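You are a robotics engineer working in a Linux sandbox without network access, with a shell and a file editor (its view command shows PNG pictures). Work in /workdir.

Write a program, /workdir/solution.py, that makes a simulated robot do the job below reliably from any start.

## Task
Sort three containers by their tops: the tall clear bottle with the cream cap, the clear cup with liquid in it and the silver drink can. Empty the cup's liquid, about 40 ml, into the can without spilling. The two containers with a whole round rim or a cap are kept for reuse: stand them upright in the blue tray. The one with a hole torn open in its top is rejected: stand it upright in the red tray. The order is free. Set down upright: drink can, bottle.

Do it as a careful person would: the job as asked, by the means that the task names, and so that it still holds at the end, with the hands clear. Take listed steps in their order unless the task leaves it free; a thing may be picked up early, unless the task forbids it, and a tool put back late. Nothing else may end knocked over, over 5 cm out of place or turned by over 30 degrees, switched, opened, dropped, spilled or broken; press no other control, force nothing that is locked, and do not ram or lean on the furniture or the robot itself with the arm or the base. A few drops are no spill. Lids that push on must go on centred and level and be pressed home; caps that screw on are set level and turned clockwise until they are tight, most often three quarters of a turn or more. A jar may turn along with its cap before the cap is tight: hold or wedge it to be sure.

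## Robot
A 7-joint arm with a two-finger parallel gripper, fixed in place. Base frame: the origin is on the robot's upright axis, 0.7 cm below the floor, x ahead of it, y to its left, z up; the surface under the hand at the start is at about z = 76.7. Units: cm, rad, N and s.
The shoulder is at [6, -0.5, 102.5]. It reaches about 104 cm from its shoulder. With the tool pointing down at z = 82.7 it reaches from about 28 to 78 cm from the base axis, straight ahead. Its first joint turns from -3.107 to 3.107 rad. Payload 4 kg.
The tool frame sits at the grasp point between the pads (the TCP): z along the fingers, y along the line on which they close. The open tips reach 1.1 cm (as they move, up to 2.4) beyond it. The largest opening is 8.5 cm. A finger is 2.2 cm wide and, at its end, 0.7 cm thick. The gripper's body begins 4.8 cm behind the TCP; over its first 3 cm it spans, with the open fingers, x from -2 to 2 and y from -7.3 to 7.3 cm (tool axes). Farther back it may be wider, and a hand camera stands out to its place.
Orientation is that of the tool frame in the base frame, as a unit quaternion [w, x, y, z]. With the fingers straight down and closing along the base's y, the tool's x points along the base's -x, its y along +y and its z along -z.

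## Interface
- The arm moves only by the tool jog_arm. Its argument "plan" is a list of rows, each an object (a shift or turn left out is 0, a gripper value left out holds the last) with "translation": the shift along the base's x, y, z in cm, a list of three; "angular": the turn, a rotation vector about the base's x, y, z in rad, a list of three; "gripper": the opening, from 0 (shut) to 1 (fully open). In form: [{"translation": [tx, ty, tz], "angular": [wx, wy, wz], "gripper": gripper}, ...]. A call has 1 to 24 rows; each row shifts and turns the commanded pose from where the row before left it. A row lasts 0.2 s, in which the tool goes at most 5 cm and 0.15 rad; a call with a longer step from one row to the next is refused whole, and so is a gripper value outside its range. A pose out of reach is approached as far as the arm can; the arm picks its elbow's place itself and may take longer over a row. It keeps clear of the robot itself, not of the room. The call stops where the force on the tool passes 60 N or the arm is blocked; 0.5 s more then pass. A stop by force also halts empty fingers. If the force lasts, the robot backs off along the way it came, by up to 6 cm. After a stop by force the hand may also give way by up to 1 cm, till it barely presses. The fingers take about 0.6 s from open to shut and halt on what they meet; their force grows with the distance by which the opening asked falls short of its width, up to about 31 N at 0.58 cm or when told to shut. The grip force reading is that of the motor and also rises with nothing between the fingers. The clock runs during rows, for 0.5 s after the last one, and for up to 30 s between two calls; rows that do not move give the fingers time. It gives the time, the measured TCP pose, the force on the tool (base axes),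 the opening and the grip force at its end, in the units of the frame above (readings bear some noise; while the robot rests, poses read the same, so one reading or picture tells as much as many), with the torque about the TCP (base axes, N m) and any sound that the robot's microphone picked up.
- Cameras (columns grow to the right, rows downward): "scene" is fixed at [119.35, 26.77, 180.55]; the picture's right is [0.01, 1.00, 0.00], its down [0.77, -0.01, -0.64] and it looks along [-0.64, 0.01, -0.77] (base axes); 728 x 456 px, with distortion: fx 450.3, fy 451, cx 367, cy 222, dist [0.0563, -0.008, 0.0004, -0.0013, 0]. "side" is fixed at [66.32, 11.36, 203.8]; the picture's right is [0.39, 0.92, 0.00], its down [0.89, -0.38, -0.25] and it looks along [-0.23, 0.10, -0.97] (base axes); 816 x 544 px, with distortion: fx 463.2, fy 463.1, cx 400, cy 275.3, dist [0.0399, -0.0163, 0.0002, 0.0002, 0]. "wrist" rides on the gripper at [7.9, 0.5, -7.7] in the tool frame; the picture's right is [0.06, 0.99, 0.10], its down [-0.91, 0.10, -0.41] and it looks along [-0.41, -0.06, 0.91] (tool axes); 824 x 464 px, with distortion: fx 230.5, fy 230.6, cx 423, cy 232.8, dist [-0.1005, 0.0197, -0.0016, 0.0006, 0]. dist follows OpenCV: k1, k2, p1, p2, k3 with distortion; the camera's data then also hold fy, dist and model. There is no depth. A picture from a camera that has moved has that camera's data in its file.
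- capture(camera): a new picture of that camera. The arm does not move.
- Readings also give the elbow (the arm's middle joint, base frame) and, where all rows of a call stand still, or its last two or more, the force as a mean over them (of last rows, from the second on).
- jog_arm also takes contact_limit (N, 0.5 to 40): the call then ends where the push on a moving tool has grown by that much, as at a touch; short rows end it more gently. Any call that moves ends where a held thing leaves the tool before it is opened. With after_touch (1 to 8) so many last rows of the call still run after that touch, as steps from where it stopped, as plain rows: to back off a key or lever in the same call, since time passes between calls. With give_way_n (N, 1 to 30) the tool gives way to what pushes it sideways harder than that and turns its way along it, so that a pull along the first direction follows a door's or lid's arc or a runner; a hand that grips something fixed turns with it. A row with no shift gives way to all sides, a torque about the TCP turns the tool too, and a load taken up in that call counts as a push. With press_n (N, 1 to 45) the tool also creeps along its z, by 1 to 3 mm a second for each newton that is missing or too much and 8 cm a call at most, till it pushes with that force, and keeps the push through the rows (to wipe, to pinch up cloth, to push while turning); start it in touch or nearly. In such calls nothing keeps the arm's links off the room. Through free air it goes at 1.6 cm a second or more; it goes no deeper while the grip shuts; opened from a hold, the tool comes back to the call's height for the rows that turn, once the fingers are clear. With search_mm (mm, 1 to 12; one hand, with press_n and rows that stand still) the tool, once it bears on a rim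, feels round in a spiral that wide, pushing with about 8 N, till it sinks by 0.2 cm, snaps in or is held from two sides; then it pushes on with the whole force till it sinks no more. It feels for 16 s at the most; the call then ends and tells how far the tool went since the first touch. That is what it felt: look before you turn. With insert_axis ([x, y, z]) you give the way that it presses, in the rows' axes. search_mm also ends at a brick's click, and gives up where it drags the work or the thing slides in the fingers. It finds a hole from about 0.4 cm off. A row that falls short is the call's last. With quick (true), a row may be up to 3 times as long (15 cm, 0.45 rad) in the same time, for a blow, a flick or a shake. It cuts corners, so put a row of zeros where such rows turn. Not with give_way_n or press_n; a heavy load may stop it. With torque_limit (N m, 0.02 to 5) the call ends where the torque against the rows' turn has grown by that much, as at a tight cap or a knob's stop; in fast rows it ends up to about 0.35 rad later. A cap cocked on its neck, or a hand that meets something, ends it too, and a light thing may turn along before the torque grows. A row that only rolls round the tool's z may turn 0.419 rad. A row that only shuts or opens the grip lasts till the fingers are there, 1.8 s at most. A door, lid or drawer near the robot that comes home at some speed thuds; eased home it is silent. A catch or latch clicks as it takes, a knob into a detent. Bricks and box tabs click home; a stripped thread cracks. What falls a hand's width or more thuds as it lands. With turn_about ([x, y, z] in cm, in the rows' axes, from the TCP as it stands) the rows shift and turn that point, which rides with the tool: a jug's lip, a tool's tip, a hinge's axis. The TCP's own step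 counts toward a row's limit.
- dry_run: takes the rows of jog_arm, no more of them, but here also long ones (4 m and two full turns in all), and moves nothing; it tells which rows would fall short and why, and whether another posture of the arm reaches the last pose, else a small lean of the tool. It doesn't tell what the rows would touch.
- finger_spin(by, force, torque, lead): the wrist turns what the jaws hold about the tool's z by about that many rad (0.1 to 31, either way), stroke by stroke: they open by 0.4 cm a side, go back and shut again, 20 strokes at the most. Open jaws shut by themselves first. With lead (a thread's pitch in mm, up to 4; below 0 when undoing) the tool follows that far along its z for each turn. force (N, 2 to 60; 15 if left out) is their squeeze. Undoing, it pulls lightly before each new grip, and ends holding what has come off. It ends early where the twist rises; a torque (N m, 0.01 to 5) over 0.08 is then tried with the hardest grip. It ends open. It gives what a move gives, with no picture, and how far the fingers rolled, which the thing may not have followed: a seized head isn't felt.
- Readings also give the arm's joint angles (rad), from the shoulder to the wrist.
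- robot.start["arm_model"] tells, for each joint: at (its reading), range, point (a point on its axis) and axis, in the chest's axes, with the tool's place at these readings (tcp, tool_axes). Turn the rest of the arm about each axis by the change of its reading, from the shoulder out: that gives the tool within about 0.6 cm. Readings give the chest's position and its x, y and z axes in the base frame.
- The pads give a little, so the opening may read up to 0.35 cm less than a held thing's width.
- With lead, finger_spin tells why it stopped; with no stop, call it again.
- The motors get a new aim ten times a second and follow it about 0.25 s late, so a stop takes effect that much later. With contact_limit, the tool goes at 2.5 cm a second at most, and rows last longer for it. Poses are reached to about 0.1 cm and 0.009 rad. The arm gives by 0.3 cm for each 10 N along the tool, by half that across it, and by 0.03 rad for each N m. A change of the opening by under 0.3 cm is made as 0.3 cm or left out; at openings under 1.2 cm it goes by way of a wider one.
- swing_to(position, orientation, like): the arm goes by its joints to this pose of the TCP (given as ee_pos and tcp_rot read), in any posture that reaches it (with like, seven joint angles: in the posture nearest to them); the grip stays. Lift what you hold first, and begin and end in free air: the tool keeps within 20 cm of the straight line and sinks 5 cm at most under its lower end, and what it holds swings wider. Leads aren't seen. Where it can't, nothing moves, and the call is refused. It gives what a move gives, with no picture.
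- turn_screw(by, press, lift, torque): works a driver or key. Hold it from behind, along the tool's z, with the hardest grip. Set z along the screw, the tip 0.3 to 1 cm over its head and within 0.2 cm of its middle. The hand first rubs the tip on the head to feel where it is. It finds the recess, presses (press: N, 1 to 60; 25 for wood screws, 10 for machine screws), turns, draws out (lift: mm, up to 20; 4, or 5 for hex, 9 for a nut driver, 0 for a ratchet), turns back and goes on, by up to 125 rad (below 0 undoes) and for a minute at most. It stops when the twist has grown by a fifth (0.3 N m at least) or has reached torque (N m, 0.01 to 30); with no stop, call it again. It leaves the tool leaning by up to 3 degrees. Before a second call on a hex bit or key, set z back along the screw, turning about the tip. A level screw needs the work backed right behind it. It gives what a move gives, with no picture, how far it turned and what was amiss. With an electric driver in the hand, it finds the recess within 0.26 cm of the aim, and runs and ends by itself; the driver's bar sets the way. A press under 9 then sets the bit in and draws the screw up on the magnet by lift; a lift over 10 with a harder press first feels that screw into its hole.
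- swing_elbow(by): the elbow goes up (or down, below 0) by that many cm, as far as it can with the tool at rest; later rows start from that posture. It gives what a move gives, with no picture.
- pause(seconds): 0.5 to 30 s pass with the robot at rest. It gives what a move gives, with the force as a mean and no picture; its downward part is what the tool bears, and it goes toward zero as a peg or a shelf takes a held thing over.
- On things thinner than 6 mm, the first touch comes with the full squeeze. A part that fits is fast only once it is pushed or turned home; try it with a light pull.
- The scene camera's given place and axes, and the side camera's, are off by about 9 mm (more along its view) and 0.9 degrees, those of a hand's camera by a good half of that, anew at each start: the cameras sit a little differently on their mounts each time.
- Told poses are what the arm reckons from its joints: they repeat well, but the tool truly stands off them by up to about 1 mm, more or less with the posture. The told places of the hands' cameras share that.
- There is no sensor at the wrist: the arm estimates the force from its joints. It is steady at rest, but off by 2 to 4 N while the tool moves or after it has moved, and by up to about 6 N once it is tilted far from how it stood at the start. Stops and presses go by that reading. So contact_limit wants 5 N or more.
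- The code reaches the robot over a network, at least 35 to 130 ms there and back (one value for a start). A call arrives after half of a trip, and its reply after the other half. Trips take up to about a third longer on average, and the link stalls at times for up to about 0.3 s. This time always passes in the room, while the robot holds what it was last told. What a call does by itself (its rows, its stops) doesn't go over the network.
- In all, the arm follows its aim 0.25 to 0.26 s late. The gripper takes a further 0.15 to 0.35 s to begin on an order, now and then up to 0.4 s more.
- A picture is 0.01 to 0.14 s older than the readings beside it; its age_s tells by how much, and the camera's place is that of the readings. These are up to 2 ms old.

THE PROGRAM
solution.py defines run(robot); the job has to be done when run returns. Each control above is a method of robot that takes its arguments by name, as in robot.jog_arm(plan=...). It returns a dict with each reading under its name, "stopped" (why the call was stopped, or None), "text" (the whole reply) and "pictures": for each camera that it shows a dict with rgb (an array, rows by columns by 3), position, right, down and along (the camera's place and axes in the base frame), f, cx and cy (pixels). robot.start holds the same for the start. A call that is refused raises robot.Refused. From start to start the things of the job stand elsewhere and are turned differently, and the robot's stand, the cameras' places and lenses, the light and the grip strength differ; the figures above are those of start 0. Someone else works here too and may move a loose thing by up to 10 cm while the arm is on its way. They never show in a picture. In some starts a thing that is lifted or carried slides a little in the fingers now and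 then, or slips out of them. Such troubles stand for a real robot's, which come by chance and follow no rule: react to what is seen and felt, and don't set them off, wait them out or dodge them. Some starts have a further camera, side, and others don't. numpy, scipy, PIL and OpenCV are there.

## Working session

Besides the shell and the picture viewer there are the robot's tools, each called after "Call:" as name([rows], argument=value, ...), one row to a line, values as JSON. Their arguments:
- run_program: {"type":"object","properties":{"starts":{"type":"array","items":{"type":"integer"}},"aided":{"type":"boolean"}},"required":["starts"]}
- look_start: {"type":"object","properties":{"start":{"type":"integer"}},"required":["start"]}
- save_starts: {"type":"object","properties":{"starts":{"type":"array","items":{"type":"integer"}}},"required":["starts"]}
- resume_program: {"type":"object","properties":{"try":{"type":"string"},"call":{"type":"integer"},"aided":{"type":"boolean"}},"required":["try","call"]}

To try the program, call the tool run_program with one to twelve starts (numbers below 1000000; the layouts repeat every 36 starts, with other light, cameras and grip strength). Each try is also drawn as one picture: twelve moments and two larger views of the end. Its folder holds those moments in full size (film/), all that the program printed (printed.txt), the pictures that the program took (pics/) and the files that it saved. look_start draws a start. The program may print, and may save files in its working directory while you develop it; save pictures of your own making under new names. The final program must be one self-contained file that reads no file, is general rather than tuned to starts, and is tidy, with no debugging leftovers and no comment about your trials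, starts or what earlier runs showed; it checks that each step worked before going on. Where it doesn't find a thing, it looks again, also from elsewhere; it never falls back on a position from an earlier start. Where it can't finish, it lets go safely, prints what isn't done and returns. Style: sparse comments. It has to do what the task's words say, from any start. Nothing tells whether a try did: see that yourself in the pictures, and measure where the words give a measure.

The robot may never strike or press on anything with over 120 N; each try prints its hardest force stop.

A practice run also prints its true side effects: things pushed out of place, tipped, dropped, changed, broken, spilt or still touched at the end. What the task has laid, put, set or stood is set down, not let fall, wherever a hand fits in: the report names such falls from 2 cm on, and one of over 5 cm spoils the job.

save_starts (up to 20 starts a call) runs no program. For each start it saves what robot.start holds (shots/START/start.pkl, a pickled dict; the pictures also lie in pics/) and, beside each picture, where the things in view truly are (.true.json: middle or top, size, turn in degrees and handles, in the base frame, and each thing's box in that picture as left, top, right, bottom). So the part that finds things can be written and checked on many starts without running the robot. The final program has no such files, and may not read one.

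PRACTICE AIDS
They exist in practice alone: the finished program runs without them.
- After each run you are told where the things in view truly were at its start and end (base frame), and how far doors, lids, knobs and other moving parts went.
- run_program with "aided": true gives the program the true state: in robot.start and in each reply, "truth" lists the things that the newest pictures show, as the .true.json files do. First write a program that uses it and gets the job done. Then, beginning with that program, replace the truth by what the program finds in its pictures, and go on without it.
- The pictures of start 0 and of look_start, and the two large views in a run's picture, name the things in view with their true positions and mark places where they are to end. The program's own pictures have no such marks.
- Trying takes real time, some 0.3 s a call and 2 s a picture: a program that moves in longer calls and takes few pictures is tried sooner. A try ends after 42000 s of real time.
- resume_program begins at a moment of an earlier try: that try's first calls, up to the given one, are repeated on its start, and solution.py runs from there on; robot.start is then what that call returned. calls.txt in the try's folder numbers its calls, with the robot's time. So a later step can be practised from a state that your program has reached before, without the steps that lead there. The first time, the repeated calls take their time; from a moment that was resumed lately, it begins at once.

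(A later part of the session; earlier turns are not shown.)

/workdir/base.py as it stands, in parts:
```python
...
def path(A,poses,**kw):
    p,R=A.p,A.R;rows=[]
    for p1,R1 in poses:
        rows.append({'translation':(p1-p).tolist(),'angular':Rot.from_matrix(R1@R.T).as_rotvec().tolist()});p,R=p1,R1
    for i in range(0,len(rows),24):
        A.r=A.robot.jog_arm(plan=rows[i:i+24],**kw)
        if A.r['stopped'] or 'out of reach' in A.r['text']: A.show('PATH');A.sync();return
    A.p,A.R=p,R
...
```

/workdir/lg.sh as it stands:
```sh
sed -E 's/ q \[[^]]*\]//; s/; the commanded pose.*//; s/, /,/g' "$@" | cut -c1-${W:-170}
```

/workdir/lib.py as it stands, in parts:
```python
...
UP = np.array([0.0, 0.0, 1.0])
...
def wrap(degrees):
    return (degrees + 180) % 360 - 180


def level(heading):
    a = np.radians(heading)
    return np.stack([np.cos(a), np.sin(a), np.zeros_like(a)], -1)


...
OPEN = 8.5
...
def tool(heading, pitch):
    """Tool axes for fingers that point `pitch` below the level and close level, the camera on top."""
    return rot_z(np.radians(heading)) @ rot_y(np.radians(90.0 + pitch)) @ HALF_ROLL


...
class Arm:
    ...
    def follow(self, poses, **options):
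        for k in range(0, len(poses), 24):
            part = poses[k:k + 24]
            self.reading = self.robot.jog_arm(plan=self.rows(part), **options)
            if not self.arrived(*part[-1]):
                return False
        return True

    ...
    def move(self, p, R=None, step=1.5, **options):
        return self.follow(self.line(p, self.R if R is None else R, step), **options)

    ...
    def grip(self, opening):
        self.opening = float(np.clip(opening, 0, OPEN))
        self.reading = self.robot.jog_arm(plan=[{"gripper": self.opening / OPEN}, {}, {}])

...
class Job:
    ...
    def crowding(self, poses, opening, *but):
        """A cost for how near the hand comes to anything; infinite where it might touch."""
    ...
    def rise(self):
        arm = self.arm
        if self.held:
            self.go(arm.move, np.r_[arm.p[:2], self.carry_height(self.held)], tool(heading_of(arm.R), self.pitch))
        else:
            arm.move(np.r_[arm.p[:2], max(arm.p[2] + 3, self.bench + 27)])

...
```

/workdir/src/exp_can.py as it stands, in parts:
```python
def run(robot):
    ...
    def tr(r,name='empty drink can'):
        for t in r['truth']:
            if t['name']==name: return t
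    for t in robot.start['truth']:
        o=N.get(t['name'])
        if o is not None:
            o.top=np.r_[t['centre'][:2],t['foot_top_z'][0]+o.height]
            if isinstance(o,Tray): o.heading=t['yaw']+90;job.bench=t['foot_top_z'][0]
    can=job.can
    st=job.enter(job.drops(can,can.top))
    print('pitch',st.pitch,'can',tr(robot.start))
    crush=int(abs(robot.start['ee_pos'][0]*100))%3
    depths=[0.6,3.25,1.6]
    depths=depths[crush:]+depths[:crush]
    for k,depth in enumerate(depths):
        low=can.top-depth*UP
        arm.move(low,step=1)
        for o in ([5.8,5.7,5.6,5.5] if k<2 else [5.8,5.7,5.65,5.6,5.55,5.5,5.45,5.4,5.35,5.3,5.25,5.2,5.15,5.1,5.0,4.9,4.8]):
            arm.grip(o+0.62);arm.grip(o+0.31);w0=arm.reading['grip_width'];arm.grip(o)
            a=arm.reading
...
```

```bash
cd /workdir && for d in runs/009_* runs/010_*; do echo -n "$d: "; python3 - "$d" <<'EOF'
import sys,re,os
d=sys.argv[1]
f=d+'/log.txt' if os.path.exists(d+'/log.txt') else d+'/printed.txt'
last=None;out=[]
for l in open(f):
    m=re.search(r' g ([\d.]+) ([\d.]+)',l)
    if m:
        w,g=float(m[1]),float(m[2])
        if g>0.5 and (last is None or last<0.5): out.append((w,g))
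        last=g
print(out)
EOF
done; grep -n "grip\|clasp\|width" src/aided_job.py | head -20; sed -n 1,12p runs/011_start0/calls.txt | cut -c1-200; tail -12 runs/011_start0/calls.txt | cut -c1-250
```

```text
runs/009_start1: [(6.75, 23.3), (5.44, 2.7), (3.2, 13.4)]
runs/009_start13: [(6.77, 18.1), (5.47, 4.6), (3.16, 15.3)]
runs/009_start18: [(6.79, 17.7), (5.52, 3.2), (3.19, 17.0)]
runs/009_start2: [(6.83, 25.6), (5.44, 1.3), (3.2, 22.9)]
runs/009_start3: [(6.8, 18.4), (5.44, 1.1), (3.19, 18.4)]
runs/009_start30: [(6.73, 16.6), (5.47, 2.8), (3.15, 18.4)]
runs/009_start36: [(6.8, 18.0), (5.43, 0.6), (3.17, 17.4)]
runs/009_start39: [(6.79, 16.1), (5.45, 0.7), (3.19, 16.1)]
runs/009_start4: [(6.77, 12.4), (5.44, 0.9), (3.2, 20.1)]
runs/009_start5: [(6.75, 17.3), (5.47, 0.7), (3.17, 17.9)]
runs/009_start7: [(6.76, 17.7), (5.48, 2.1), (3.19, 18.4)]
runs/009_start8: [(6.8, 19.9), (5.48, 1.5), (3.19, 20.1)]
runs/010_start13: [(6.94, 51.0), (5.47, 7.2), (3.16, 38.5)]
runs/010_start2: [(6.94, 76.5), (5.27, 15.2), (3.2, 68.8)]
runs/010_start3: [(6.93, 40.0), (5.4, 5.5), (3.19, 39.5), (5.31, 1.2), (5.27, 5.4), (5.25, 11.8)]
runs/010_start4: [(6.8, 42.5), (5.29, 7.1), (3.16, 43.3)]
45:        return self.bench + 16.5 + thing.height - thing.grip_depth
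49:        low = top - thing.grip_depth * UP
76:        return tool(0, pitch).T @ [self.cup.radius, 0, self.cup.grip_depth]
85:                extra = self.crowding(poses, self.cup.grip_width, [self.cup]) + 0.5 * (1 + unit(self.can.hole) @ level(heading))
123:            self.arm.move(thing.top-thing.grip_depth*UP,step=.6,contact_limit=10);self.look('at '+thing.name)
125:            self.arm.grip(thing.grip_width+.5);self.arm.grip(thing.grip_width-.3);self.arm.grip(thing.grip_width-.9)
152:        self.arm.grip(thing.grip_width+.5);self.arm.grip(OPEN);self.held=self.pitch=None
166:                print(thing.name,e);self.robot.log('TROUBLE',e);self.look('trouble');self.arm.rest(2);self.arm.grip(OPEN);self.held=self.pitch=None
1 3.8 s swing_to
2 3.9 s dry_run
3 8.9 s jog_arm
4 10.5 s jog_arm
5 11.7 s jog_arm
6 12.9 s jog_arm
7 14.5 s jog_arm
8 14.6 s capture
9 16.2 s jog_arm
10 17.6 s jog_arm
11 18.8 s jog_arm
12 20.0 s jog_arm
106 134.9 s jog_arm
107 136.5 s jog_arm
108 136.6 s capture
109 138.2 s jog_arm
110 139.9 s jog_arm
111 141.1 s jog_arm
112 142.2 s jog_arm
113 143.2 s jog_arm
114 143.3 s capture
115 144.5 s jog_arm
116 146.1 s jog_arm
117 149.1 s jog_arm
```

```bash
cd /workdir && ls runs/011_start0/pics | tail -6; python3 -c "
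import cv2,glob,numpy as np
out=[]
for s,idx in ((0,[-2,-1]),(5,[-8,-1]),(3,[-2,-1])):
    fs=sorted(glob.glob(f'runs/011_start{s}/pics/*wrist.png'))
    out.append(np.hstack([cv2.resize(cv2.imread(fs[i])[180:464,280:570],None,fx=2,fy=2,interpolation=cv2.INTER_CUBIC) for i in idx]))
cv2.imwrite('tmp_a.png',np.vstack(out))
"
```

```text
123_wrist.json
123_wrist.png
130_wrist.json
130_wrist.png
137_wrist.json
137_wrist.png
```

View /workdir/tmp_a.png

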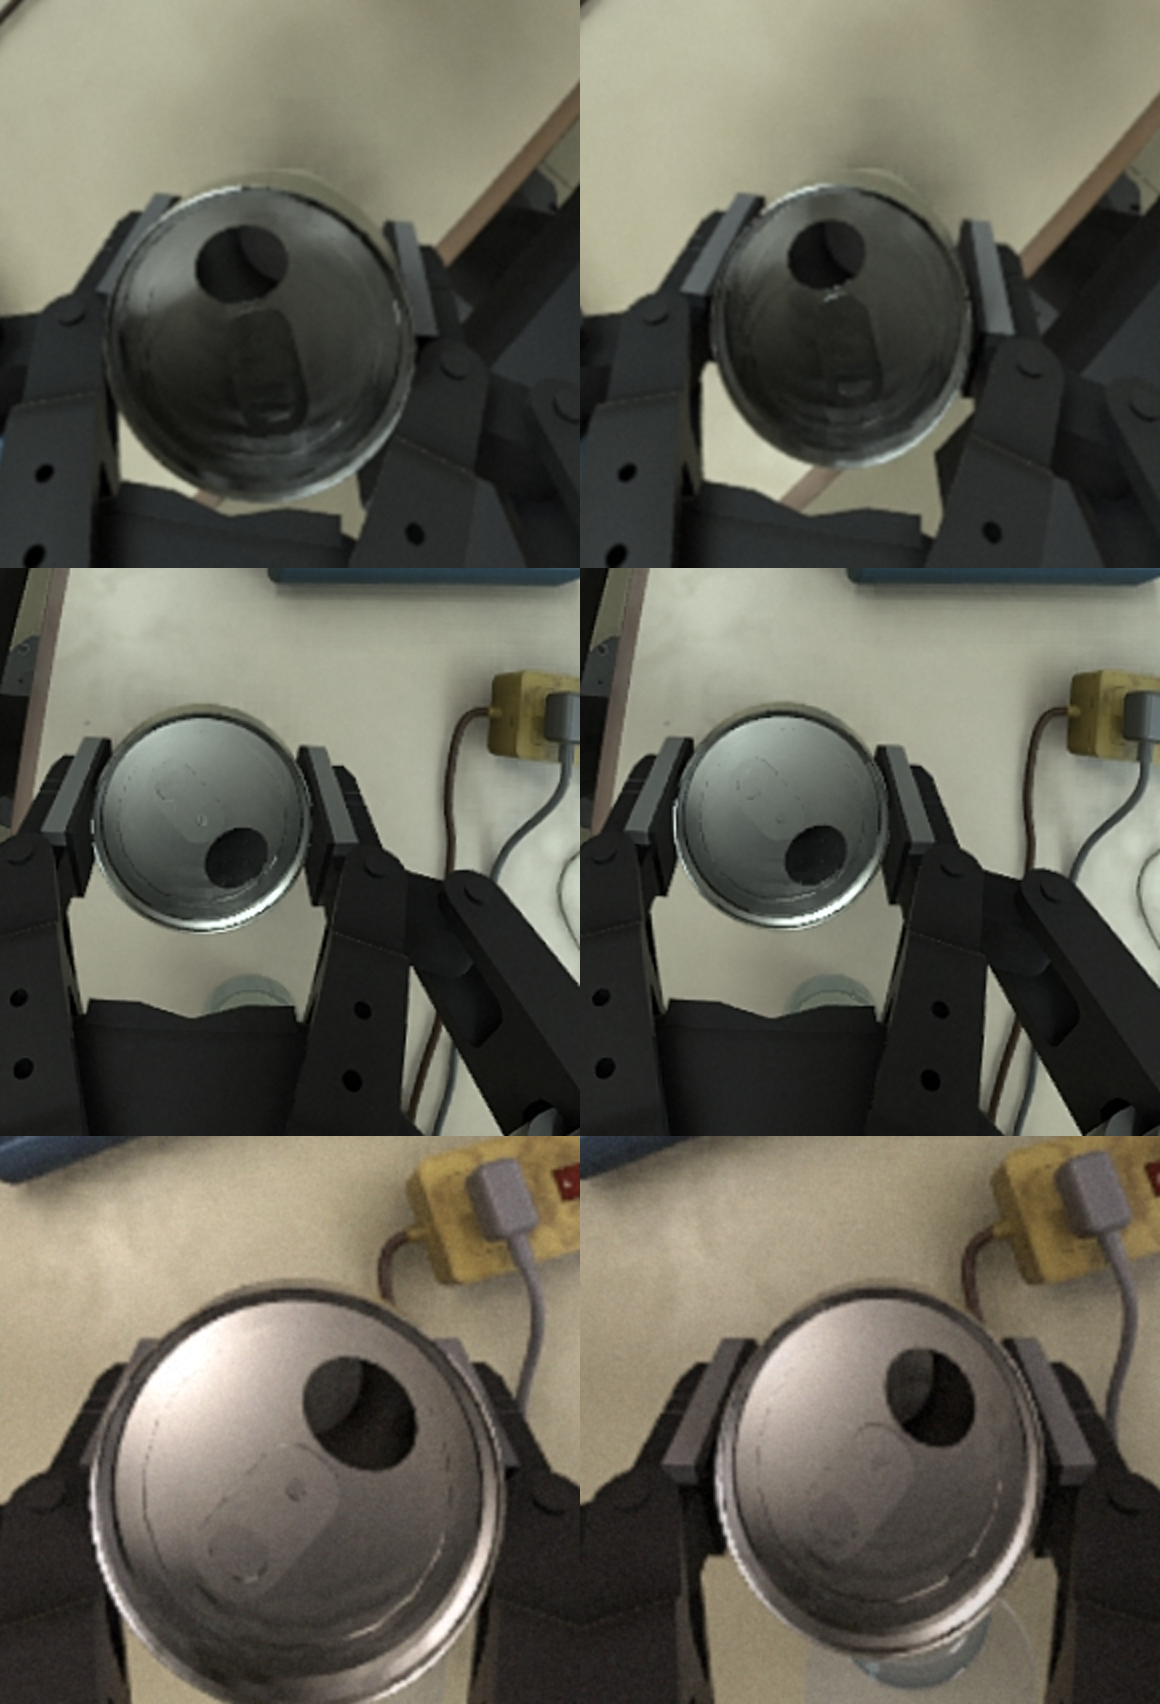

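```bash
cd /workdir && python3 - <<'EOF'
s=open('src/exp_can.py').read()
i=s.index("    crush=")
s=s[:i].replace("    print('pitch',st.pitch,'can',tr(robot.start))\n","    print('pitch',st.pitch,'rel',wrap(st.heading-tr(robot.start)['yaw']))\n")+'''    depth=0.6
    low=can.top-depth*UP
    arm.move(low,step=1)
    for o in [5.4,5.3,5.2,5.1,5.0,4.9,4.7,4.5,4.2,3.5,0]:
        arm.grip(6.0);arm.grip(o)
        a=arm.reading
        arm.move(low+2*UP,step=0.6);b=arm.reading
        t=tr(robot.capture(camera='wrist'))
        print(f"o{o} w{a['grip_width']} f{a['grip_force']} | w{b['grip_width']} f{b['grip_force']} up{t['foot_top_z'][0]-job.bench:.1f} t{t['tilt']}",'A' if a['stopped'] else '','B' if b['stopped'] else '','heard' if 'heard' in a['text'] else '')
        arm.move(low,step=0.6)
        if a['stopped'] or b['stopped'] and b['grip_force']<0.5: break
    arm.grip(OPEN)
    job.rise()
'''
open('src/exp_can.py','w').write(s)
EOF
cat lib.py src/exp_can.py > solution.py
```

```text
(no output)
```

Call:
run_program(starts=[3,0,2,13], aided=true)

```text
start 3: the program ran to its end; ended at 89 s after 60 calls; force stops 0; side effects: drink can broken; picture: runs/012_start3/film.png
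truly, at the start (base frame, cm): alcohol dipping cup middle [41.6, 1.2, 79.2], turned 148.0 degrees; empty drink can middle [42.7, 9.9, 83.5], turned 122.0 degrees; blue sorting tray middle [41.0, 29.6, 78.2], turned 96.0 degrees; red sorting tray middle [27.9, 50.7, 78.2], turned 8.0 degrees; alcohol bottle middle [83.4, 15.2, 85.8], turned -155.0 degrees
truly, at the end (base frame, cm): alcohol dipping cup middle [41.6, 1.2, 79.2], turned 148.0 degrees; empty drink can middle [42.7, 10.1, 83.5], turned 126.0 degrees; blue sorting tray middle [41.0, 29.6, 78.2], turned 96.0 degrees; red sorting tray middle [27.9, 50.7, 78.2], turned 8.0 degrees; alcohol bottle middle [83.4, 15.2, 85.8], turned -155.0 degrees; grey heating plate plug middle [51.9, 14.3, 79.4], turned 1.0 degrees; grey USB plug middle [59.7, 14.5, 83.5], turned 1.0 degrees; power strip switch middle [56.0, 14.4, 79.1], turned to -11.0 degrees (shut -11.0, open 11.0); white phone charger middle [59.7, 14.5, 80.5], turned 1.0 degrees; white charging lead middle [58.8, 5.7, 80.3]; yellow power strip middle [57.5, 14.4, 77.6], turned 1.0 degrees; black iron plug middle [63.3, 14.5, 79.4], turned 1.0 degrees; grey heating plate cord middle [52.9, -12.1, 77.0]; white charging plug middle [60.3, -7.5, 76.6], turned 88.0 degrees; dark green phone board middle [72.1, 14.4, 77.5], turned -89.0 degrees; cream side rail middle [73.2, 17.4, 77.5], turned -90.0 degrees
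truly, parts that move: power strip switch turns from -11 (shut) to 11 (open) degrees: -11 at the start, -11 to -11 on the way, -11 at the end
pitch 58 rel -46.90352172084235
o5.4 w5.4 f0.0 | w5.4 f0.1 up0.0 t0   
o5.3 w5.35 f0.9 | w5.35 f0.9 up2.0 t0   
o5.2 w5.31 f2.4 | w5.31 f2.2 up2.0 t0   
o5.1 w5.25 f8.7 | w5.25 f8.8 up2.0 t0   
o5.0 w5.21 f10.5 | w5.21 f10.6 up2.1 t0   
o4.9 w5.08 f5.9 | w5.04 f5.1 up1.4 t0   
o4.7 w4.87 f5.8 | w4.87 f6.1 up1.8 t0   heard
o4.5 w4.68 f10.1 | w4.68 f10.0 up1.7 t1   
o4.2 w4.41 f6.3 | w4.37 f8.1 up1.7 t0   
o3.5 w3.67 f24.4 | w3.72 f9.0 up1.7 t0   
o0 w2.75 f40.0 | w2.56 f40.6 up1.6 t0

start 0: the program ran to its end; ended at 33 s after 20 calls; force stops 0; side effects: none; picture: runs/012_start0/film.png
truly, at the start (base frame, cm): alcohol dipping cup middle [38.8, -4.4, 79.7], turned -113.0 degrees; empty drink can middle [30.3, 12.0, 84.0], turned 58.0 degrees; blue sorting tray middle [39.7, 37.9, 78.7], turned -9.0 degrees; red sorting tray middle [30.7, 69.4, 78.7], turned 176.0 degrees; alcohol bottle middle [86.7, 24.3, 86.3], turned -157.0 degrees
truly, at the end (base frame, cm): alcohol dipping cup middle [38.8, -4.4, 79.7], turned -113.0 degrees; empty drink can middle [30.3, 12.0, 84.0], turned 57.0 degrees; blue sorting tray middle [39.7, 37.9, 78.7], turned -9.0 degrees; red sorting tray middle [30.7, 69.4, 78.7], turned 176.0 degrees; alcohol bottle middle [86.7, 24.3, 86.3], turned -157.0 degrees; grey heating plate plug middle [55.2, 24.6, 79.8], turned -1.0 degrees; grey heating plate cord middle [55.2, -1.8, 77.4]; white charging lead middle [62.5, 15.6, 81.0]; power strip switch middle [59.3, 24.5, 79.6], turned to -11.0 degrees (shut -11.0, open 11.0); grey USB plug middle [63.0, 24.5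, 84.0], turned -1.0 degrees; white phone charger middle [63.0, 24.5, 80.9], turned -1.0 degrees; yellow power strip middle [60.8, 24.5, 78.1], turned -1.0 degrees; white charging plug middle [62.7, 2.5, 77.1], turned 84.0 degrees; black iron plug middle [66.6, 24.4, 79.8], turned -1.0 degrees
truly, parts that move: power strip switch turns from -11 (shut) to 11 (open) degrees: -11 at the start, -11 to -11 on the way, -11 at the end
pitch 58 rel -111.71858897867983
o5.4 w5.43 f0.0 | w5.43 f0.0 up0.0 t0   
o5.3 w5.39 f0.7 | w5.39 f1.5 up2.0 t0   
o5.2 w5.52 f0.0 | w5.24 f0.0 up0.0 t0 A

start 2: the program ran to its end; ended at 34 s after 20 calls; force stops 0; side effects: drink can broken; picture: runs/012_start2/film.png
truly, at the start (base frame, cm): alcohol dipping cup middle [34.5, -13.5, 79.9], turned 73.0 degrees; empty drink can middle [36.3, 7.8, 84.2], turned 103.0 degrees; blue sorting tray middle [37.8, 21.2, 78.9], turned -103.0 degrees; red sorting tray middle [41.6, 43.7, 78.9], turned 5.0 degrees; alcohol bottle middle [85.5, 8.7, 86.5], turned -162.0 degrees; grey heating plate plug middle [54.2, 11.7, 80.0], turned -6.0 degrees; grey USB plug middle [62.0, 10.9, 84.1], turned -6.0 degrees; white charging lead middle [60.0, 2.3, 81.0]
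truly, at the end (base frame, cm): alcohol dipping cup middle [34.5, -13.5, 79.9], turned 73.0 degrees; empty drink can middle [36.2, 7.7, 84.2], turned 104.0 degrees; blue sorting tray middle [37.8, 21.2, 78.9], turned -103.0 degrees; red sorting tray middle [41.6, 43.7, 78.9], turned 5.0 degrees; alcohol bottle middle [85.5, 8.7, 86.5], turned -162.0 degrees; grey heating plate plug middle [54.2, 11.7, 80.0], turned -6.0 degrees; grey USB plug middle [62.0, 10.9, 84.1], turned -6.0 degrees; power strip switch middle [58.3, 11.2, 79.8], turned to -11.0 degrees (shut -11.0, open 11.0); white charging lead middle [60.0, 2.3, 81.0]; white phone charger middle [62.0, 10.9, 81.1], turned -6.0 degrees; yellow power strip middle [59.8, 11.1, 78.3], turned -6.0 degrees; black iron plug middle [65.5, 10.5, 80.0], turned -6.0 degrees; grey heating plate cord middle [51.9, -14.6, 77.6]; white charging plug middle [59.8, -11.0, 77.3], turned 81.0 degrees; blue test phone middle [59.0, -18.7, 77.3], turned 84.0 degrees
truly, parts that move: power strip switch turns from -11 (shut) to 11 (open) degrees: -11 at the start, -11 to -11 on the way, -11 at the end
pitch 58 rel -18.564025021024804
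o5.4 w5.41 f0.0 | w5.41 f0.1 up0.0 t0   
o5.3 w5.37 f1.8 | w5.37 f1.4 up2.0 t0   
o5.2 w5.2 f0.0 | w5.2 f0.0 up0.0 t0 A  heard

start 13: the program ran to its end; ended at 84 s after 60 calls; force stops 0; side effects: drink can broken; picture: runs/012_start13/film.png
truly, at the start (base frame, cm): alcohol dipping cup middle [4.3, -22.6, 79.6], turned -64.0 degrees; empty drink can middle [9.0, -33.7, 83.9], turned -81.0 degrees; blue sorting tray middle [28.0, -26.9, 78.6], turned 176.0 degrees; red sorting tray middle [60.0, -22.7, 78.6], turned 13.0 degrees; alcohol bottle middle [21.7, -79.6, 86.2], turned 119.0 degrees; grey heating plate plug middle [18.8, -48.3, 79.8], turned -85.0 degrees; grey USB plug middle [19.5, -56.1, 83.9], turned -85.0 degrees; white charging lead middle [10.7, -57.1, 81.0]; grey heating plate cord middle [-7.5, -51.0, 77.4]; power strip switch middle [19.1, -52.4, 79.5], turned to -11.0 degrees (shut -11.0, open 11.0); white phone charger middle [19.5, -56.1, 80.9], turned -85.0 degrees; white charging plug middle [-2.4, -58.1, 77.0], turned 4.0 degrees; yellow power strip middle [19.3, -53.9, 78.0], turned -85.0 degrees; black iron plug middle [19.8, -59.7, 79.8], turned -85.0 degrees; blue test phone middle [-10.1, -58.7, 77.0], turned 5.0 degrees
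truly, at the end (base frame, cm): alcohol dipping cup middle [4.3, -22.6, 79.6], turned -64.0 degrees; empty drink can middle [8.9, -33.8, 83.9], turned -79.0 degrees; blue sorting tray middle [28.0, -26.9, 78.6], turned 176.0 degrees; red sorting tray middle [60.0, -22.7, 78.6], turned 13.0 degrees; alcohol bottle middle [21.7, -79.6, 86.2], turned 119.0 degrees; grey heating plate plug middle [18.8, -48.3, 79.8], turned -85.0 degrees; grey USB plug middle [19.5, -56.1, 83.9], turned -85.0 degrees; power strip switch middle [19.1, -52.4, 79.5], turned to -11.0 degrees (shut -11.0, open 11.0); white charging lead middle [10.7, -57.1, 81.0]; white phone charger middle [19.5, -56.1, 80.9], turned -85.0 degrees; yellow power strip middle [19.3, -53.9, 78.0], turned -85.0 degrees; grey heating plate cord middle [-7.5, -51.0, 77.4]; black iron plug middle [19.8, -59.7, 79.8], turned -85.0 degrees; white charging plug middle [-2.4, -58.1, 77.0], turned 4.0 degrees; blue test phone middle [-10.1, -58.7, 77.0], turned 5.0 degrees; clear screw pot middle [-6.0, -65.4, 78.0], turned -175.0 degrees
truly, parts that move: power strip switch turns from -11 (shut) to 11 (open) degrees: -11 at the start, -11 to -11 on the way, -11 at the end
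pitch 58 rel -73.91289514565295
o5.4 w5.44 f0.1 | w5.44 f0.1 up0.0 t0   
o5.3 w5.3 f1.0 | w5.3 f0.8 up2.1 t0   
o5.2 w5.3 f4.1 | w5.3 f3.7 up2.0 t0   
o5.1 w5.27 f9.0 | w5.27 f9.1 up2.0 t0   
o5.0 w5.24 f11.8 | w5.24 f11.2 up2.0 t0   
o4.9 w5.2 f23.5 | w5.2 f23.2 up2.0 t0   
o4.7 w5.07 f25.0 | w5.07 f24.6 up2.0 t0   
o4.5 w4.83 f26.3 | w4.83 f26.4 up1.9 t0   heard
o4.2 w4.56 f27.3 | w4.56 f27.6 up1.8 t0   
o3.5 w3.94 f47.5 | w3.94 f34.1 up1.8 t0   
o0 w3.47 f55.1 | w3.47 f54.8 up1.7 t0
```

```bash
cd /workdir && for s in 36 39 4 2 3 8 13; do echo == $s; f=runs/009_start$s/log.txt; [ -f $f ] || f=runs/009_start$s/printed.txt; grep -E " g 5\.[2-5]|capture.* can \[" $f | W=150 sh lg.sh | tail -14 | cut -d' ' -f2- | sed 's/the force on the tool changed by as much as was asked/TOUCH/; s/stopped in row//' | tail -9; done
```

```text
== 36
capture survey cup [38.8,-4.4,79.7] tilt 0 rel [35.9,34.0,-36.3] can [30.3,12.0,84.0] tilt 0 rel [27.4,50.4,-32.0] blue [39.7,37.8,78.7] tilt 0 rel 
jog_arm 204.6 [30.28,12.01,87.98] F [-1.3,0.1,-1.7] g 5.43 0.6  
capture lifted can can [30.2,12.2,85.8] tilt 0 rel [-0.1,0.2,-4.2]
capture high can can [30.3,12.1,100.4] tilt 0 rel [0.0,0.1,-4.1]
capture insA red tray can [44.3,48.5,100.4] tilt 0 rel [-0.1,0.1,-4.1]
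capture insB red tray can [34.1,44.7,100.4] tilt 0 rel [-0.0,0.2,-4.1]
capture over red tray can [30.7,69.6,100.4] tilt 0 rel [-0.0,0.2,-4.1]
capture low red tray can [30.7,69.6,90.2] tilt 0 rel [0.0,0.2,-4.1]
capture placed can can [30.7,69.6,84.4] tilt 0 rel [-0.0,0.2,-20.1]
== 39
jog_arm 229.1 [29.6,25.63,103.95] F [1.9,-0.6,-1.0] g 5.28 30.5  
capture insB red tray can [29.6,25.7,99.8] tilt 0 rel [-0.0,0.1,-4.1]
swing_to 232.5 [27.92,50.74,104.03] F [-0.1,-1.8,-2.0] g 5.28 30.5  
capture over red tray can [27.9,50.8,99.9] tilt 0 rel [-0.0,0.1,-4.1]
jog_arm 235.9 [27.86,50.71,93.71] F [-1.1,-1.1,-1.5] g 5.28 30.2  
capture low red tray can [27.8,50.8,89.7] tilt 0 rel [-0.1,0.1,-4.1]
jog_arm 240.0 [27.86,50.75,89.04] F [2.3,-0.2,-0.1] g 5.28 29.9  
jog_arm 243.0 [27.94,50.66,88.04] F [-0.6,-1.9,-1.4] g 5.28 30.0 STOP  12: TOUCH
capture placed can can [27.8,50.8,83.9] tilt 0 rel [-0.1,0.1,-20.1]
== 4
capture survey cup [40.0,-6.8,79.2] tilt 0 rel [37.1,31.6,-36.8] can [32.6,13.2,83.4] tilt 0 rel [29.7,51.6,-32.6] blue [46.7,29.8,78.1] tilt 0 rel 
jog_arm 219.2 [32.61,13.19,87.4] F [0.3,-1.5,1.5] g 5.44 0.9  
capture lifted can can [32.6,13.2,85.3] tilt 0 rel [0.0,-0.0,-4.1]
capture trouble can [32.6,13.2,94.7] tilt 0 rel [0.0,-0.0,-4.1]
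capture trouble can [25.5,9.2,78.6] tilt 91 rel [-7.1,-4.0,-29.4]
== 2
capture survey cup [34.5,-13.5,79.9] tilt 0 rel [31.5,24.8,-36.1] can [36.3,7.8,84.2] tilt 0 rel [33.3,46.2,-31.8] blue [37.8,21.2,78.9] tilt 0 rel 
jog_arm 203.0 [36.34,7.78,88.19] F [-2.2,2.0,0.8] g 5.44 1.3  
capture lifted can can [36.3,7.9,86.1] tilt 0 rel [0.0,0.1,-4.1]
capture trouble can [36.4,8.5,84.2] tilt 0 rel [0.1,0.7,-12.3]
== 3
capture survey cup [41.6,1.2,79.2] tilt 0 rel [38.6,39.6,-36.8] can [42.7,9.9,83.5] tilt 0 rel [39.7,48.3,-32.5] blue [41.0,29.6,78.2] tilt 0 rel [3
jog_arm 220.3 [42.68,9.93,87.53] F [-3.1,0.2,1.5] g 5.44 1.1  
capture lifted can can [42.7,10.0,85.4] tilt 0 rel [0.0,0.1,-4.1]
capture high can can [42.7,9.9,99.9] tilt 0 rel [-0.0,-0.0,-4.1]
capture insA red tray can [40.2,28.8,99.9] tilt 0 rel [-0.0,-0.0,-4.1]
capture insB red tray can [29.7,25.7,99.9] tilt 0 rel [0.0,0.1,-4.1]
capture over red tray can [27.9,50.7,99.9] tilt 0 rel [0.0,0.0,-4.1]
capture low red tray can [27.9,50.7,89.7] tilt 0 rel [0.0,0.0,-4.1]
capture placed can can [27.9,50.7,83.9] tilt 0 rel [0.0,0.0,-20.1]
== 8
capture survey cup [32.0,-8.7,78.4] tilt 0 rel [29.1,29.6,-37.5] can [35.9,-0.7,82.7] tilt 0 rel [33.0,37.6,-33.2] blue [36.7,22.9,77.4] tilt 0 rel 
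jog_arm 218.6 [35.94,-0.68,86.7] F [0.1,-2.3,1.8] g 5.48 1.5  
capture lifted can can [35.8,-0.7,84.6] tilt 0 rel [-0.1,0.0,-4.1]
capture high can can [35.8,-0.7,99.1] tilt 0 rel [-0.1,0.0,-4.1]
capture insA red tray can [42.8,25.5,98.9] tilt 1 rel [-0.0,-0.1,-4.3]
capture insB red tray can [31.8,23.2,98.8] tilt 0 rel [-0.1,-0.2,-4.3]
capture over red tray can [32.5,48.3,98.9] tilt 1 rel [-0.0,-0.3,-4.3]
capture low red tray can [32.5,48.3,88.7] tilt 1 rel [-0.0,-0.3,-4.3]
capture placed can can [32.5,48.4,83.1] tilt 0 rel [0.0,-0.1,-20.1]
== 13
capture postpour cup [-1.8,-34.6,96.4] tilt 1 rel [0.7,0.1,-0.3] can [12.7,-33.4,83.9] tilt 0 rel [15.2,1.3,-12.8]
jog_arm 200.8 [12.7,-33.46,87.86] F [1.2,1.0,2.5] g 5.47 4.6  
capture lifted can can [12.9,-33.4,85.8] tilt 0 rel [0.2,-0.1,-4.0]
capture high can can [12.9,-33.5,100.3] tilt 0 rel [0.2,-0.1,-4.1]
capture insA red tray can [38.4,-35.2,100.4] tilt 0 rel [0.2,0.1,-4.0]
capture insB red tray can [35.1,-24.7,100.3] tilt 0 rel [0.2,-0.0,-4.1]
capture over red tray can [60.2,-22.6,100.3] tilt 0 rel [0.2,0.1,-4.1]
capture low red tray can [60.2,-22.6,90.1] tilt 0 rel [0.2,0.1,-4.1]
capture placed can can [60.2,-22.7,84.3] tilt 0 rel [0.3,0.0,-20.1]
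```

```bash
cd /workdir && sed -n 112,171p src/aided_job.py; for s in 1 36 39 4 2 3 8 13 5 7 18 30; do echo -n "== $s: "; f=runs/009_start$s/log.txt; python3 - $f <<'EOF'
import sys,re
L=open(sys.argv[1]).read().split('\n')
i=[k for k,l in enumerate(L) if 'capture at can' in l][0]
out=[]
for l in L[i:]:
    if 'placed' in l or 'bottle' in l and 'capture ins' in l and 'tray' not in l: break
    m=re.search(r' g ([\d.]+) ([\d.]+)',l)
    if m and (not out or out[-1][0]!=m[1]): out.append((m[1],m[2]))
print(' '.join('/'.join(o) for o in out))
EOF
done
```

```text
        s=self.enter([found]);self.look('insA '+item.name);self.arm.move(*s.poses[1]);self.look('insB '+item.name)

    def pick(self, thing, later):
        for _ in range(3):
            self.inspect(thing)
            top=thing.top
            s=self.enter([self.drops(thing,thing.top,thing.pitches)]+later())
            self.look('hover '+thing.name)
            if norm(thing.top-top)>1: self.robot.log('MOVED at hover'); continue
            self.arm.move(top+3*UP);self.look('pre '+thing.name)
            if norm(thing.top-top)>1: self.robot.log('MOVED at pre'); self.arm.move(s.poses[0][0]); continue
            self.arm.move(thing.top-thing.grip_depth*UP,step=.6,contact_limit=10);self.look('at '+thing.name)
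            if norm(thing.top-top)>1: self.robot.log('MOVED at grasp'); self.arm.move(s.poses[0][0]); continue
            self.arm.grip(thing.grip_width+.5);self.arm.grip(thing.grip_width-.3);self.arm.grip(thing.grip_width-.9)
            self.held,self.pitch=thing,s.pitch
            self.carry(self.arm.move(self.arm.p+2*UP,step=.5));self.look('lifted '+thing.name)
            self.carry(self.arm.move(s.poses[0][0],step=1.5));self.look('high '+thing.name)
            return
    def carry(self,ok):
        if not ok: raise Trouble('stopped: %s'%self.arm.reading['stopped'])
    def pour(self):
        for _ in range(3):
            top=self.can.top
            s=self.enter([self.pours([self.pitch]),self.places(self.cup,self.blue,[self.pitch])]);self.look('prepour')
            if norm(self.can.top-top)<1:break
        P=lambda a,b,n:[self.pour_pose(s.heading,s.pitch,self.lip(s.pitch),t) for t in np.linspace(a,b,n+1)[1:]]
        self.carry(self.arm.move(*P(0,0,1)[0],step=1.2));self.carry(self.arm.follow(P(0,38,14)));self.look('tilted')
        self.carry(self.arm.follow(P(38,46,4)));self.carry(self.arm.follow(P(46,90,24)));self.carry(self.arm.follow(P(90,102,5)));self.arm.rest(2);self.look('poured')
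        self.carry(self.arm.follow(P(102,0,20)));self.carry(self.arm.move(*s.poses[0]));self.look('postpour')
    def place(self,thing,tray):
        self.inspect(tray)
        for _ in range(3):
            top=tray.top
            s=self.enter([self.places(thing,tray,[self.pitch])]);self.look('over '+tray.name)
            if norm(tray.top-top)<1:break
        low=s.poses[-1][0]
        self.carry(self.arm.move(low+6*UP,step=1.5));self.look('low '+tray.name)
        self.carry(self.arm.move(low+1.2*UP,step=.6,contact_limit=10))
        self.arm.follow([(low+z*UP,self.arm.R) for z in np.linspace(1.2,-1,20)[1:]],contact_limit=6)
        self.robot.log('touch',self.arm.p-low,self.arm.reading['stopped'])
        self.arm.grip(thing.grip_width+.5);self.arm.grip(OPEN);self.held=self.pitch=None
        self.arm.move(s.poses[0][0],step=1.5);self.look('placed '+thing.name)
    def run(self):
        self.update(self.robot.start['truth'])
        for b,r,z,turn,pitch in SURVEY:
            R=tool(b+turn,pitch);p=np.r_[(SHOULDER+r*level(b))[:2],z]-R@CAMERA
            self.enter([stations([(p,R)],0,b+turn,pitch)]);self.look('survey')
        self.inspect(self.can)
        for thing,tray in((self.cup,self.blue),(self.can,self.red),(self.bottle,self.blue)):
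            try:
                self.pick(thing,lambda:([self.pours(thing.pitches)] if thing is self.cup else [])+[self.places(thing,tray,thing.pitches)])
                if thing is self.cup:self.pour()
                self.place(thing,tray)
            except Trouble as e:
                print(thing.name,e);self.robot.log('TROUBLE',e);self.look('trouble');self.arm.rest(2);self.arm.grip(OPEN);self.held=self.pitch=None
                self.arm.move(np.r_[self.arm.p[:2],108]);self.look('trouble')
        for t in self.things:
            if t.top is not None:self.inspect(t)
def run(robot):
    Job(robot).run()
== 1: 6.21/0.0 5.44/2.7 5.09/16.9 6.21/0.0 8.51/0.0
== 36: 6.25/0.1 5.43/0.6 4.69/11.0 6.2/0.1 8.51/0.1
== 39: 6.24/0.1 5.45/0.7 5.33/30.7 5.28/30.3 6.24/0.0 8.52/0.0
== 4: 6.24/0.1 5.44/0.9 4.76/10.5 4.73/9.8 8.52/0.0
== 2: 6.26/0.0 5.44/1.3 4.73/3.5 4.69/0.0 8.53/0.0
== 3: 6.24/0.0 5.44/1.1 4.91/7.1 4.87/5.8 6.15/0.0 8.53/0.0
== 8: 6.24/0.0 5.48/1.5 5.08/8.2 5.04/7.4 5.0/6.3 6.15/0.0 8.53/0.0
== 13: 6.19/0.0 5.47/4.6 5.0/14.6 6.26/0.0 8.53/0.1
== 5: 6.24/0.0 5.47/0.7 5.41/14.3 6.24/0.0 8.51/0.0
== 7: 6.21/0.2 5.48/2.1 5.39/14.3 5.37/14.4 6.23/0.2 8.53/0.1
== 18: 6.24/0.1 5.52/3.2 5.47/21.2 5.44/21.0 6.19/0.0 8.47/0.1
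== 30: 6.19/0.1 5.47/2.8 4.83/0.1 6.23/0.1 8.51/0.0
```

```bash
cd /workdir && python3 - <<'EOF'
s=open('src/exp_can.py').read()
i=s.index("    print('pitch'")
s=s[:i]+'''    F=open('exp.txt','w')
    cases=[(-30,3.25,0),(-15,3.25,-1),(15,3.25,0.8),(30,2,0),(8,3.25,-0.5),(0,3.25,0)]
    for k,(dh,depth,ahead) in enumerate(cases):
        t=tr(robot.capture(camera='wrist')) or tr(robot.start)
        can.top=np.r_[t['centre'][:2],can.top[2]]
        h=st.heading+dh
        low=can.top-depth*UP-ahead*level(h)
        if not np.isfinite(job.crowding([(low,tool(h,st.pitch))],OPEN,can)): continue
        arm.move(low+8*UP,tool(h,st.pitch));arm.move(low,step=1)
        arm.grip(6.3)
        line=f"dh{dh} d{depth} a{ahead}:"
        for o in np.arange(5.58,5.0,-0.03):
            arm.grip(o+0.31);arm.grip(o);a=arm.reading
            if a['grip_force']>0.25 or a['stopped'] or k==0: line+=f" {o:.2f}>{a['grip_width']}/{a['grip_force']}"+('S' if a['stopped'] else '')
            if a['stopped'] or a['grip_force']>=(0.8 if k<len(cases)-1 else 14): break
        arm.move(low+4*UP,step=1)
        r=robot.jog_arm(plan=[{'translation':[0,0,z]} for z in (5,5,-5,-5,0)]);
        t=tr(robot.capture(camera='wrist'))
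        line+=f" | {r['grip_width']}/{r['grip_force']} up{t['foot_top_z'][0]-job.bench:.1f} t{t['tilt']}"
        arm.move(low+1*UP,step=0.6);f0=arm.reading['force'][2]
        ok=arm.follow([(low+z*UP,arm.R) for z in np.linspace(0.8,-0.8,12)],contact_limit=6)
        line+=f" press {arm.reading['ee_pos'][2]-low[2]:.2f} {'free' if ok else 'touch'} dF{arm.reading['force'][2]-f0:.1f} {arm.reading['grip_width']}/{arm.squeeze}"
        print(line,file=F,flush=True)
        arm.grip(6.2);arm.grip(OPEN);arm.move(low+8*UP)
    job.rise()
'''
open('src/exp_can.py','w').write(s)
EOF
cat lib.py src/exp_can.py > solution.py
```

```text
(no output)
```

Call:
run_program(starts=[3,0,2,30], aided=true)

```text
start 3: the program ran to its end; ended at 263 s after 191 calls; force stops 0; side effects: drink can broken; picture: runs/013_start3/film.png
truly, at the start (base frame, cm): alcohol dipping cup middle [41.6, 1.2, 79.2], turned 148.0 degrees; empty drink can middle [42.7, 9.9, 83.5], turned 122.0 degrees; blue sorting tray middle [41.0, 29.6, 78.2], turned 96.0 degrees; red sorting tray middle [27.9, 50.7, 78.2], turned 8.0 degrees; alcohol bottle middle [83.4, 15.2, 85.8], turned -155.0 degrees
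truly, at the end (base frame, cm): alcohol dipping cup middle [41.6, 1.2, 79.2], turned 148.0 degrees; empty drink can middle [43.2, 10.8, 83.5], turned 124.0 degrees; blue sorting tray middle [41.0, 29.6, 78.2], turned 96.0 degrees; red sorting tray middle [27.9, 50.7, 78.2], turned 8.0 degrees; alcohol bottle middle [83.4, 15.2, 85.8], turned -155.0 degrees; grey heating plate plug middle [51.9, 14.3, 79.4], turned 1.0 degrees; grey USB plug middle [59.7, 14.5, 83.5], turned 1.0 degrees; power strip switch middle [56.0, 14.4, 79.1], turned to -11.0 degrees (shut -11.0, open 11.0); white phone charger middle [59.7, 14.5, 80.5], turned 1.0 degrees; white charging lead middle [58.8, 5.7, 80.3]; yellow power strip middle [57.5, 14.4, 77.6], turned 1.0 degrees; black iron plug middle [63.3, 14.5, 79.4], turned 1.0 degrees; grey heating plate cord middle [52.9, -12.1, 77.0]; white charging plug middle [60.3, -7.5, 76.6], turned 88.0 degrees; dark green phone board middle [72.1, 14.4, 77.5], turned -89.0 degrees; cream side rail middle [73.2, 17.4, 77.5], turned -90.0 degrees
truly, parts that move: power strip switch turns from -11 (shut) to 11 (open) degrees: -11 at the start, -11 to -11 on the way, -11 at the end

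start 0: the program ran to its end; ended at 209 s after 145 calls; force stops 0; side effects: drink can broken; picture: runs/013_start0/film.png
truly, at the start (base frame, cm): alcohol dipping cup middle [38.8, -4.4, 79.7], turned -113.0 degrees; empty drink can middle [30.3, 12.0, 84.0], turned 58.0 degrees; blue sorting tray middle [39.7, 37.9, 78.7], turned -9.0 degrees; red sorting tray middle [30.7, 69.4, 78.7], turned 176.0 degrees; alcohol bottle middle [86.7, 24.3, 86.3], turned -157.0 degrees
truly, at the end (base frame, cm): alcohol dipping cup middle [38.8, -4.4, 79.7], turned -113.0 degrees; empty drink can middle [30.7, 11.8, 84.0], turned 59.0 degrees; blue sorting tray middle [39.7, 37.9, 78.7], turned -9.0 degrees; red sorting tray middle [30.7, 69.4, 78.7], turned 176.0 degrees; alcohol bottle middle [86.7, 24.3, 86.3], turned -157.0 degrees; grey heating plate plug middle [55.2, 24.6, 79.8], turned -1.0 degrees; grey heating plate cord middle [55.2, -1.8, 77.4]; white charging lead middle [62.5, 15.6, 81.0]; power strip switch middle [59.3, 24.5, 79.6], turned to -11.0 degrees (shut -11.0, open 11.0); grey USB plug middle [63.0, 24.5, 84.0], turned -1.0 degrees; white phone charger middle [63.0, 24.5, 80.9], turned -1.0 degrees; yellow power strip middle [60.8, 24.5, 78.1], turned -1.0 degrees; white charging plug middle [62.7, 2.5, 77.1], turned 84.0 degrees; black iron plug middle [66.6, 24.4, 79.8], turned -1.0 degrees
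truly, parts that move: power strip switch turns from -11 (shut) to 11 (open) degrees: -11 at the start, -11 to -11 on the way, -11 at the end

start 2: the program ran to its end; ended at 312 s after 235 calls; force stops 0; side effects: drink can broken; picture: runs/013_start2/film.png
truly, at the start (base frame, cm): alcohol dipping cup middle [34.5, -13.5, 79.9], turned 73.0 degrees; empty drink can middle [36.3, 7.8, 84.2], turned 103.0 degrees; blue sorting tray middle [37.8, 21.2, 78.9], turned -103.0 degrees; red sorting tray middle [41.6, 43.7, 78.9], turned 5.0 degrees; alcohol bottle middle [85.5, 8.7, 86.5], turned -162.0 degrees; grey heating plate plug middle [54.2, 11.7, 80.0], turned -6.0 degrees; grey USB plug middle [62.0, 10.9, 84.1], turned -6.0 degrees; white charging lead middle [60.0, 2.3, 81.0]
truly, at the end (base frame, cm): alcohol dipping cup middle [34.5, -13.5, 79.9], turned 73.0 degrees; empty drink can middle [36.7, 8.6, 84.2], turned 131.0 degrees; blue sorting tray middle [37.8, 21.2, 78.9], turned -103.0 degrees; red sorting tray middle [41.6, 43.7, 78.9], turned 5.0 degrees; alcohol bottle middle [85.5, 8.7, 86.5], turned -162.0 degrees; grey heating plate plug middle [54.2, 11.7, 80.0], turned -6.0 degrees; grey USB plug middle [62.0, 10.9, 84.1], turned -6.0 degrees; power strip switch middle [58.3, 11.2, 79.8], turned to -11.0 degrees (shut -11.0, open 11.0); white charging lead middle [60.0, 2.3, 81.0]; white phone charger middle [62.0, 10.9, 81.1], turned -6.0 degrees; yellow power strip middle [59.8, 11.1, 78.3], turned -6.0 degrees; black iron plug middle [65.5, 10.5, 80.0], turned -6.0 degrees; grey heating plate cord middle [51.9, -14.6, 77.6]; white charging plug middle [59.8, -11.0, 77.3], turned 81.0 degrees; blue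 test phone middle [59.0, -18.7, 77.3], turned 84.0 degrees
truly, parts that move: power strip switch turns from -11 (shut) to 11 (open) degrees: -11 at the start, -11 to -11 on the way, -11 at the end

start 30: the program ran to its end; ended at 206 s after 145 calls; force stops 0; side effects: drink can broken; picture: runs/013_start30/film.png
truly, at the start (base frame, cm): alcohol dipping cup middle [36.3, 5.6, 78.1], turned 69.0 degrees; empty drink can middle [33.5, 13.0, 82.3], turned -140.0 degrees; blue sorting tray middle [38.0, 50.3, 77.0], turned -123.0 degrees; red sorting tray middle [31.6, 76.4, 77.0], turned -94.0 degrees; alcohol bottle middle [87.7, 27.8, 84.6], turned -152.0 degrees
truly, at the end (base frame, cm): alcohol dipping cup middle [36.3, 5.6, 78.1], turned 69.0 degrees; empty drink can middle [33.8, 14.4, 82.3], turned -143.0 degrees; blue sorting tray middle [38.0, 50.3, 77.0], turned -123.0 degrees; red sorting tray middle [31.6, 76.4, 77.0], turned -94.0 degrees; alcohol bottle middle [87.7, 27.8, 84.6], turned -152.0 degrees; grey heating plate plug middle [56.3, 25.3, 78.2], turned 4.0 degrees; white charging lead middle [63.0, 16.8, 79.1]; power strip switch middle [60.4, 25.6, 77.9], turned to -11.0 degrees (shut -11.0, open 11.0); grey USB plug middle [64.1, 25.8, 82.3], turned 4.0 degrees; grey heating plate cord middle [58.7, -1.0, 75.8]; white phone charger middle [64.1, 25.8, 79.3], turned 4.0 degrees; yellow power strip middle [61.9, 25.7, 76.4], turned 4.0 degrees; black iron plug middle [67.7, 26.1, 78.2], turned 4.0 degrees; white charging plug middle [65.8, 4.0, 75.4], turned 91.0 degrees
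truly, parts that move: power strip switch turns from -11 (shut) to 11 (open) degrees: -11 at the start, -11 to -11 on the way, -11 at the end
```

```bash
cd /workdir && for d in runs/013*; do echo == $d; cat $d/exp.txt; done
```

```text
== runs/013_start0
dh-30 d3.25 a0: 5.58>5.63/0.1 5.55>5.52/0.1 5.52>5.52/0.1 5.49>5.52/0.1 5.46>5.52/0.0 5.43>5.48/1.1 | 5.48/1.2 up3.9 t0 press -0.38 touch dF-0.5 5.52/2.7
dh-15 d3.25 a-1: 5.58>5.48/0.6 5.55>5.61/0.5 5.49>5.52/1.7 | 5.48/0.0 up0.0 t0 press 0.16 touch dF1.9 5.48/0.5
dh15 d3.25 a0.8: 5.40>5.43/0.9 | 5.43/1.2 up4.0 t0 press -0.87 free dF1.3 5.43/1.2
dh30 d2 a0: 5.46>5.43/0.3 5.37>5.43/1.2 | 5.43/1.7 up4.0 t0 press -0.88 free dF2.8 5.39/2.2
dh8 d3.25 a-0.5: 5.58>5.72/5.4 | 5.68/4.6 up4.0 t0 press -0.15 touch dF-0.3 5.68/4.9
dh0 d3.25 a0: 5.43>5.48/1.7 5.40>5.52/0.9 5.37>5.48/1.8 5.34>5.24/25.6 | 5.37/0.0 up0.0 t0 press -0.81 free dF-0.3 5.39/0.2
== runs/013_start2
dh-30 d3.25 a0: 5.58>5.61/0.0 5.55>5.51/0.2 5.52>5.51/0.0 5.49>5.51/0.1 5.46>5.51/0.1 5.43>5.41/0.1 5.40>5.41/0.0 5.37>5.41/0.0 5.34>5.37/2.8 | 5.37/2.9 up4.0 t0 press -0.68 free dF3.1 5.37/4.1
dh-15 d3.25 a-1: 5.58>5.58/0.0S | 5.58/0.0 up0.0 t0 press -0.56 touch dF0.5 5.58/0.1
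dh15 d3.25 a0.8: 5.13>5.13/0.4 | 5.0/0.1 up0.0 t0 press -0.88 free dF1.0 5.03/0.7
dh30 d2 a0: 5.49>5.51/0.4 5.16>5.17/1.4 | 5.17/1.8 up4.0 t0 press -0.96 free dF-0.2 5.17/1.2
dh8 d3.25 a-0.5: 5.58>5.64/0.3 5.16>5.17/1.5 | 5.17/0.1 up0.0 t0 press -0.01 touch dF2.0 5.17/0.0
dh0 d3.25 a0: 5.19>5.2/0.6 5.04>5.13/0.4 | 5.0/0.1 up0.0 t0 press -0.88 free dF0.1 5.0/0.5
== runs/013_start3
dh-30 d3.25 a0: 5.58>5.61/0.0 5.55>5.61/0.1 5.52>5.52/0.1 5.49>5.52/0.1 5.46>5.52/0.1 5.43>5.44/0.3 5.40>5.44/0.9 | 5.44/0.1 up0.0 t0 press -0.86 free dF0.1 5.44/0.6
dh-15 d3.25 a-1: 5.58>5.67/3.0 | 5.67/2.3 up4.0 t0 press -0.19 touch dF1.5 5.67/2.8
dh15 d3.25 a0.8: 5.25>5.27/1.4 | 5.27/1.6 up4.0 t0 press -0.36 touch dF0.5 5.27/1.8
dh30 d2 a0: 5.34>5.35/0.8 | 5.35/0.9 up4.0 t0 press -0.87 free dF0.1 5.35/0.7
dh8 d3.25 a-0.5: 5.46>5.44/0.7 5.34>5.4/1.8 | 5.31/0.1 up0.0 t0 press -0.35 touch dF-0.3 5.4/2.5
dh0 d3.25 a0: 5.19>5.21/0.3 5.13>5.17/1.2 5.10>5.17/0.9 5.07>5.17/2.1 5.04>5.12/3.9 5.01>4.68/24.7 | 5.08/0.1 up0.0 t0 press -0.85 free dF1.6 5.08/0.1
== runs/013_start30
dh-30 d3.25 a0: 5.58>5.59/0.1 5.55>5.51/0.0 5.52>5.51/0.1 5.49>5.51/0.1 5.46>5.51/0.1 5.43>5.47/2.2 | 5.47/1.6 up4.0 t0 press -0.23 touch dF0.0 5.47/1.6
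dh-15 d3.25 a-1: 5.58>5.62/0.3 5.55>5.55/0.9 | 5.55/0.0 up0.0 t0 press 0.21 touch dF1.3 5.55/0.2
dh15 d3.25 a0.8: 5.46>5.43/0.9 | 5.43/0.4 up4.0 t0 press -0.93 free dF0.1 5.43/0.1
dh30 d2 a0: 5.46>5.43/0.6 5.43>5.47/0.5 5.40>5.47/0.6 5.37>5.43/2.5 | 5.43/2.4 up4.0 t0 press -0.48 touch dF0.3 5.43/2.8
dh8 d3.25 a-0.5: 5.58>5.62/2.1 | 5.59/0.1 up0.0 t0 press -0.89 free dF-1.3 5.59/0.1
dh0 d3.25 a0: 5.43>5.47/2.2 5.40>5.47/1.1 5.37>5.43/3.0 5.34>5.43/4.0 5.31>5.43/5.6 5.28>5.43/5.8 5.25>5.4/6.2 5.22>5.28/0.0S | 5.28/0.0 up0.0 t0 press -0.87 free dF2.1 5.28/0.2
```

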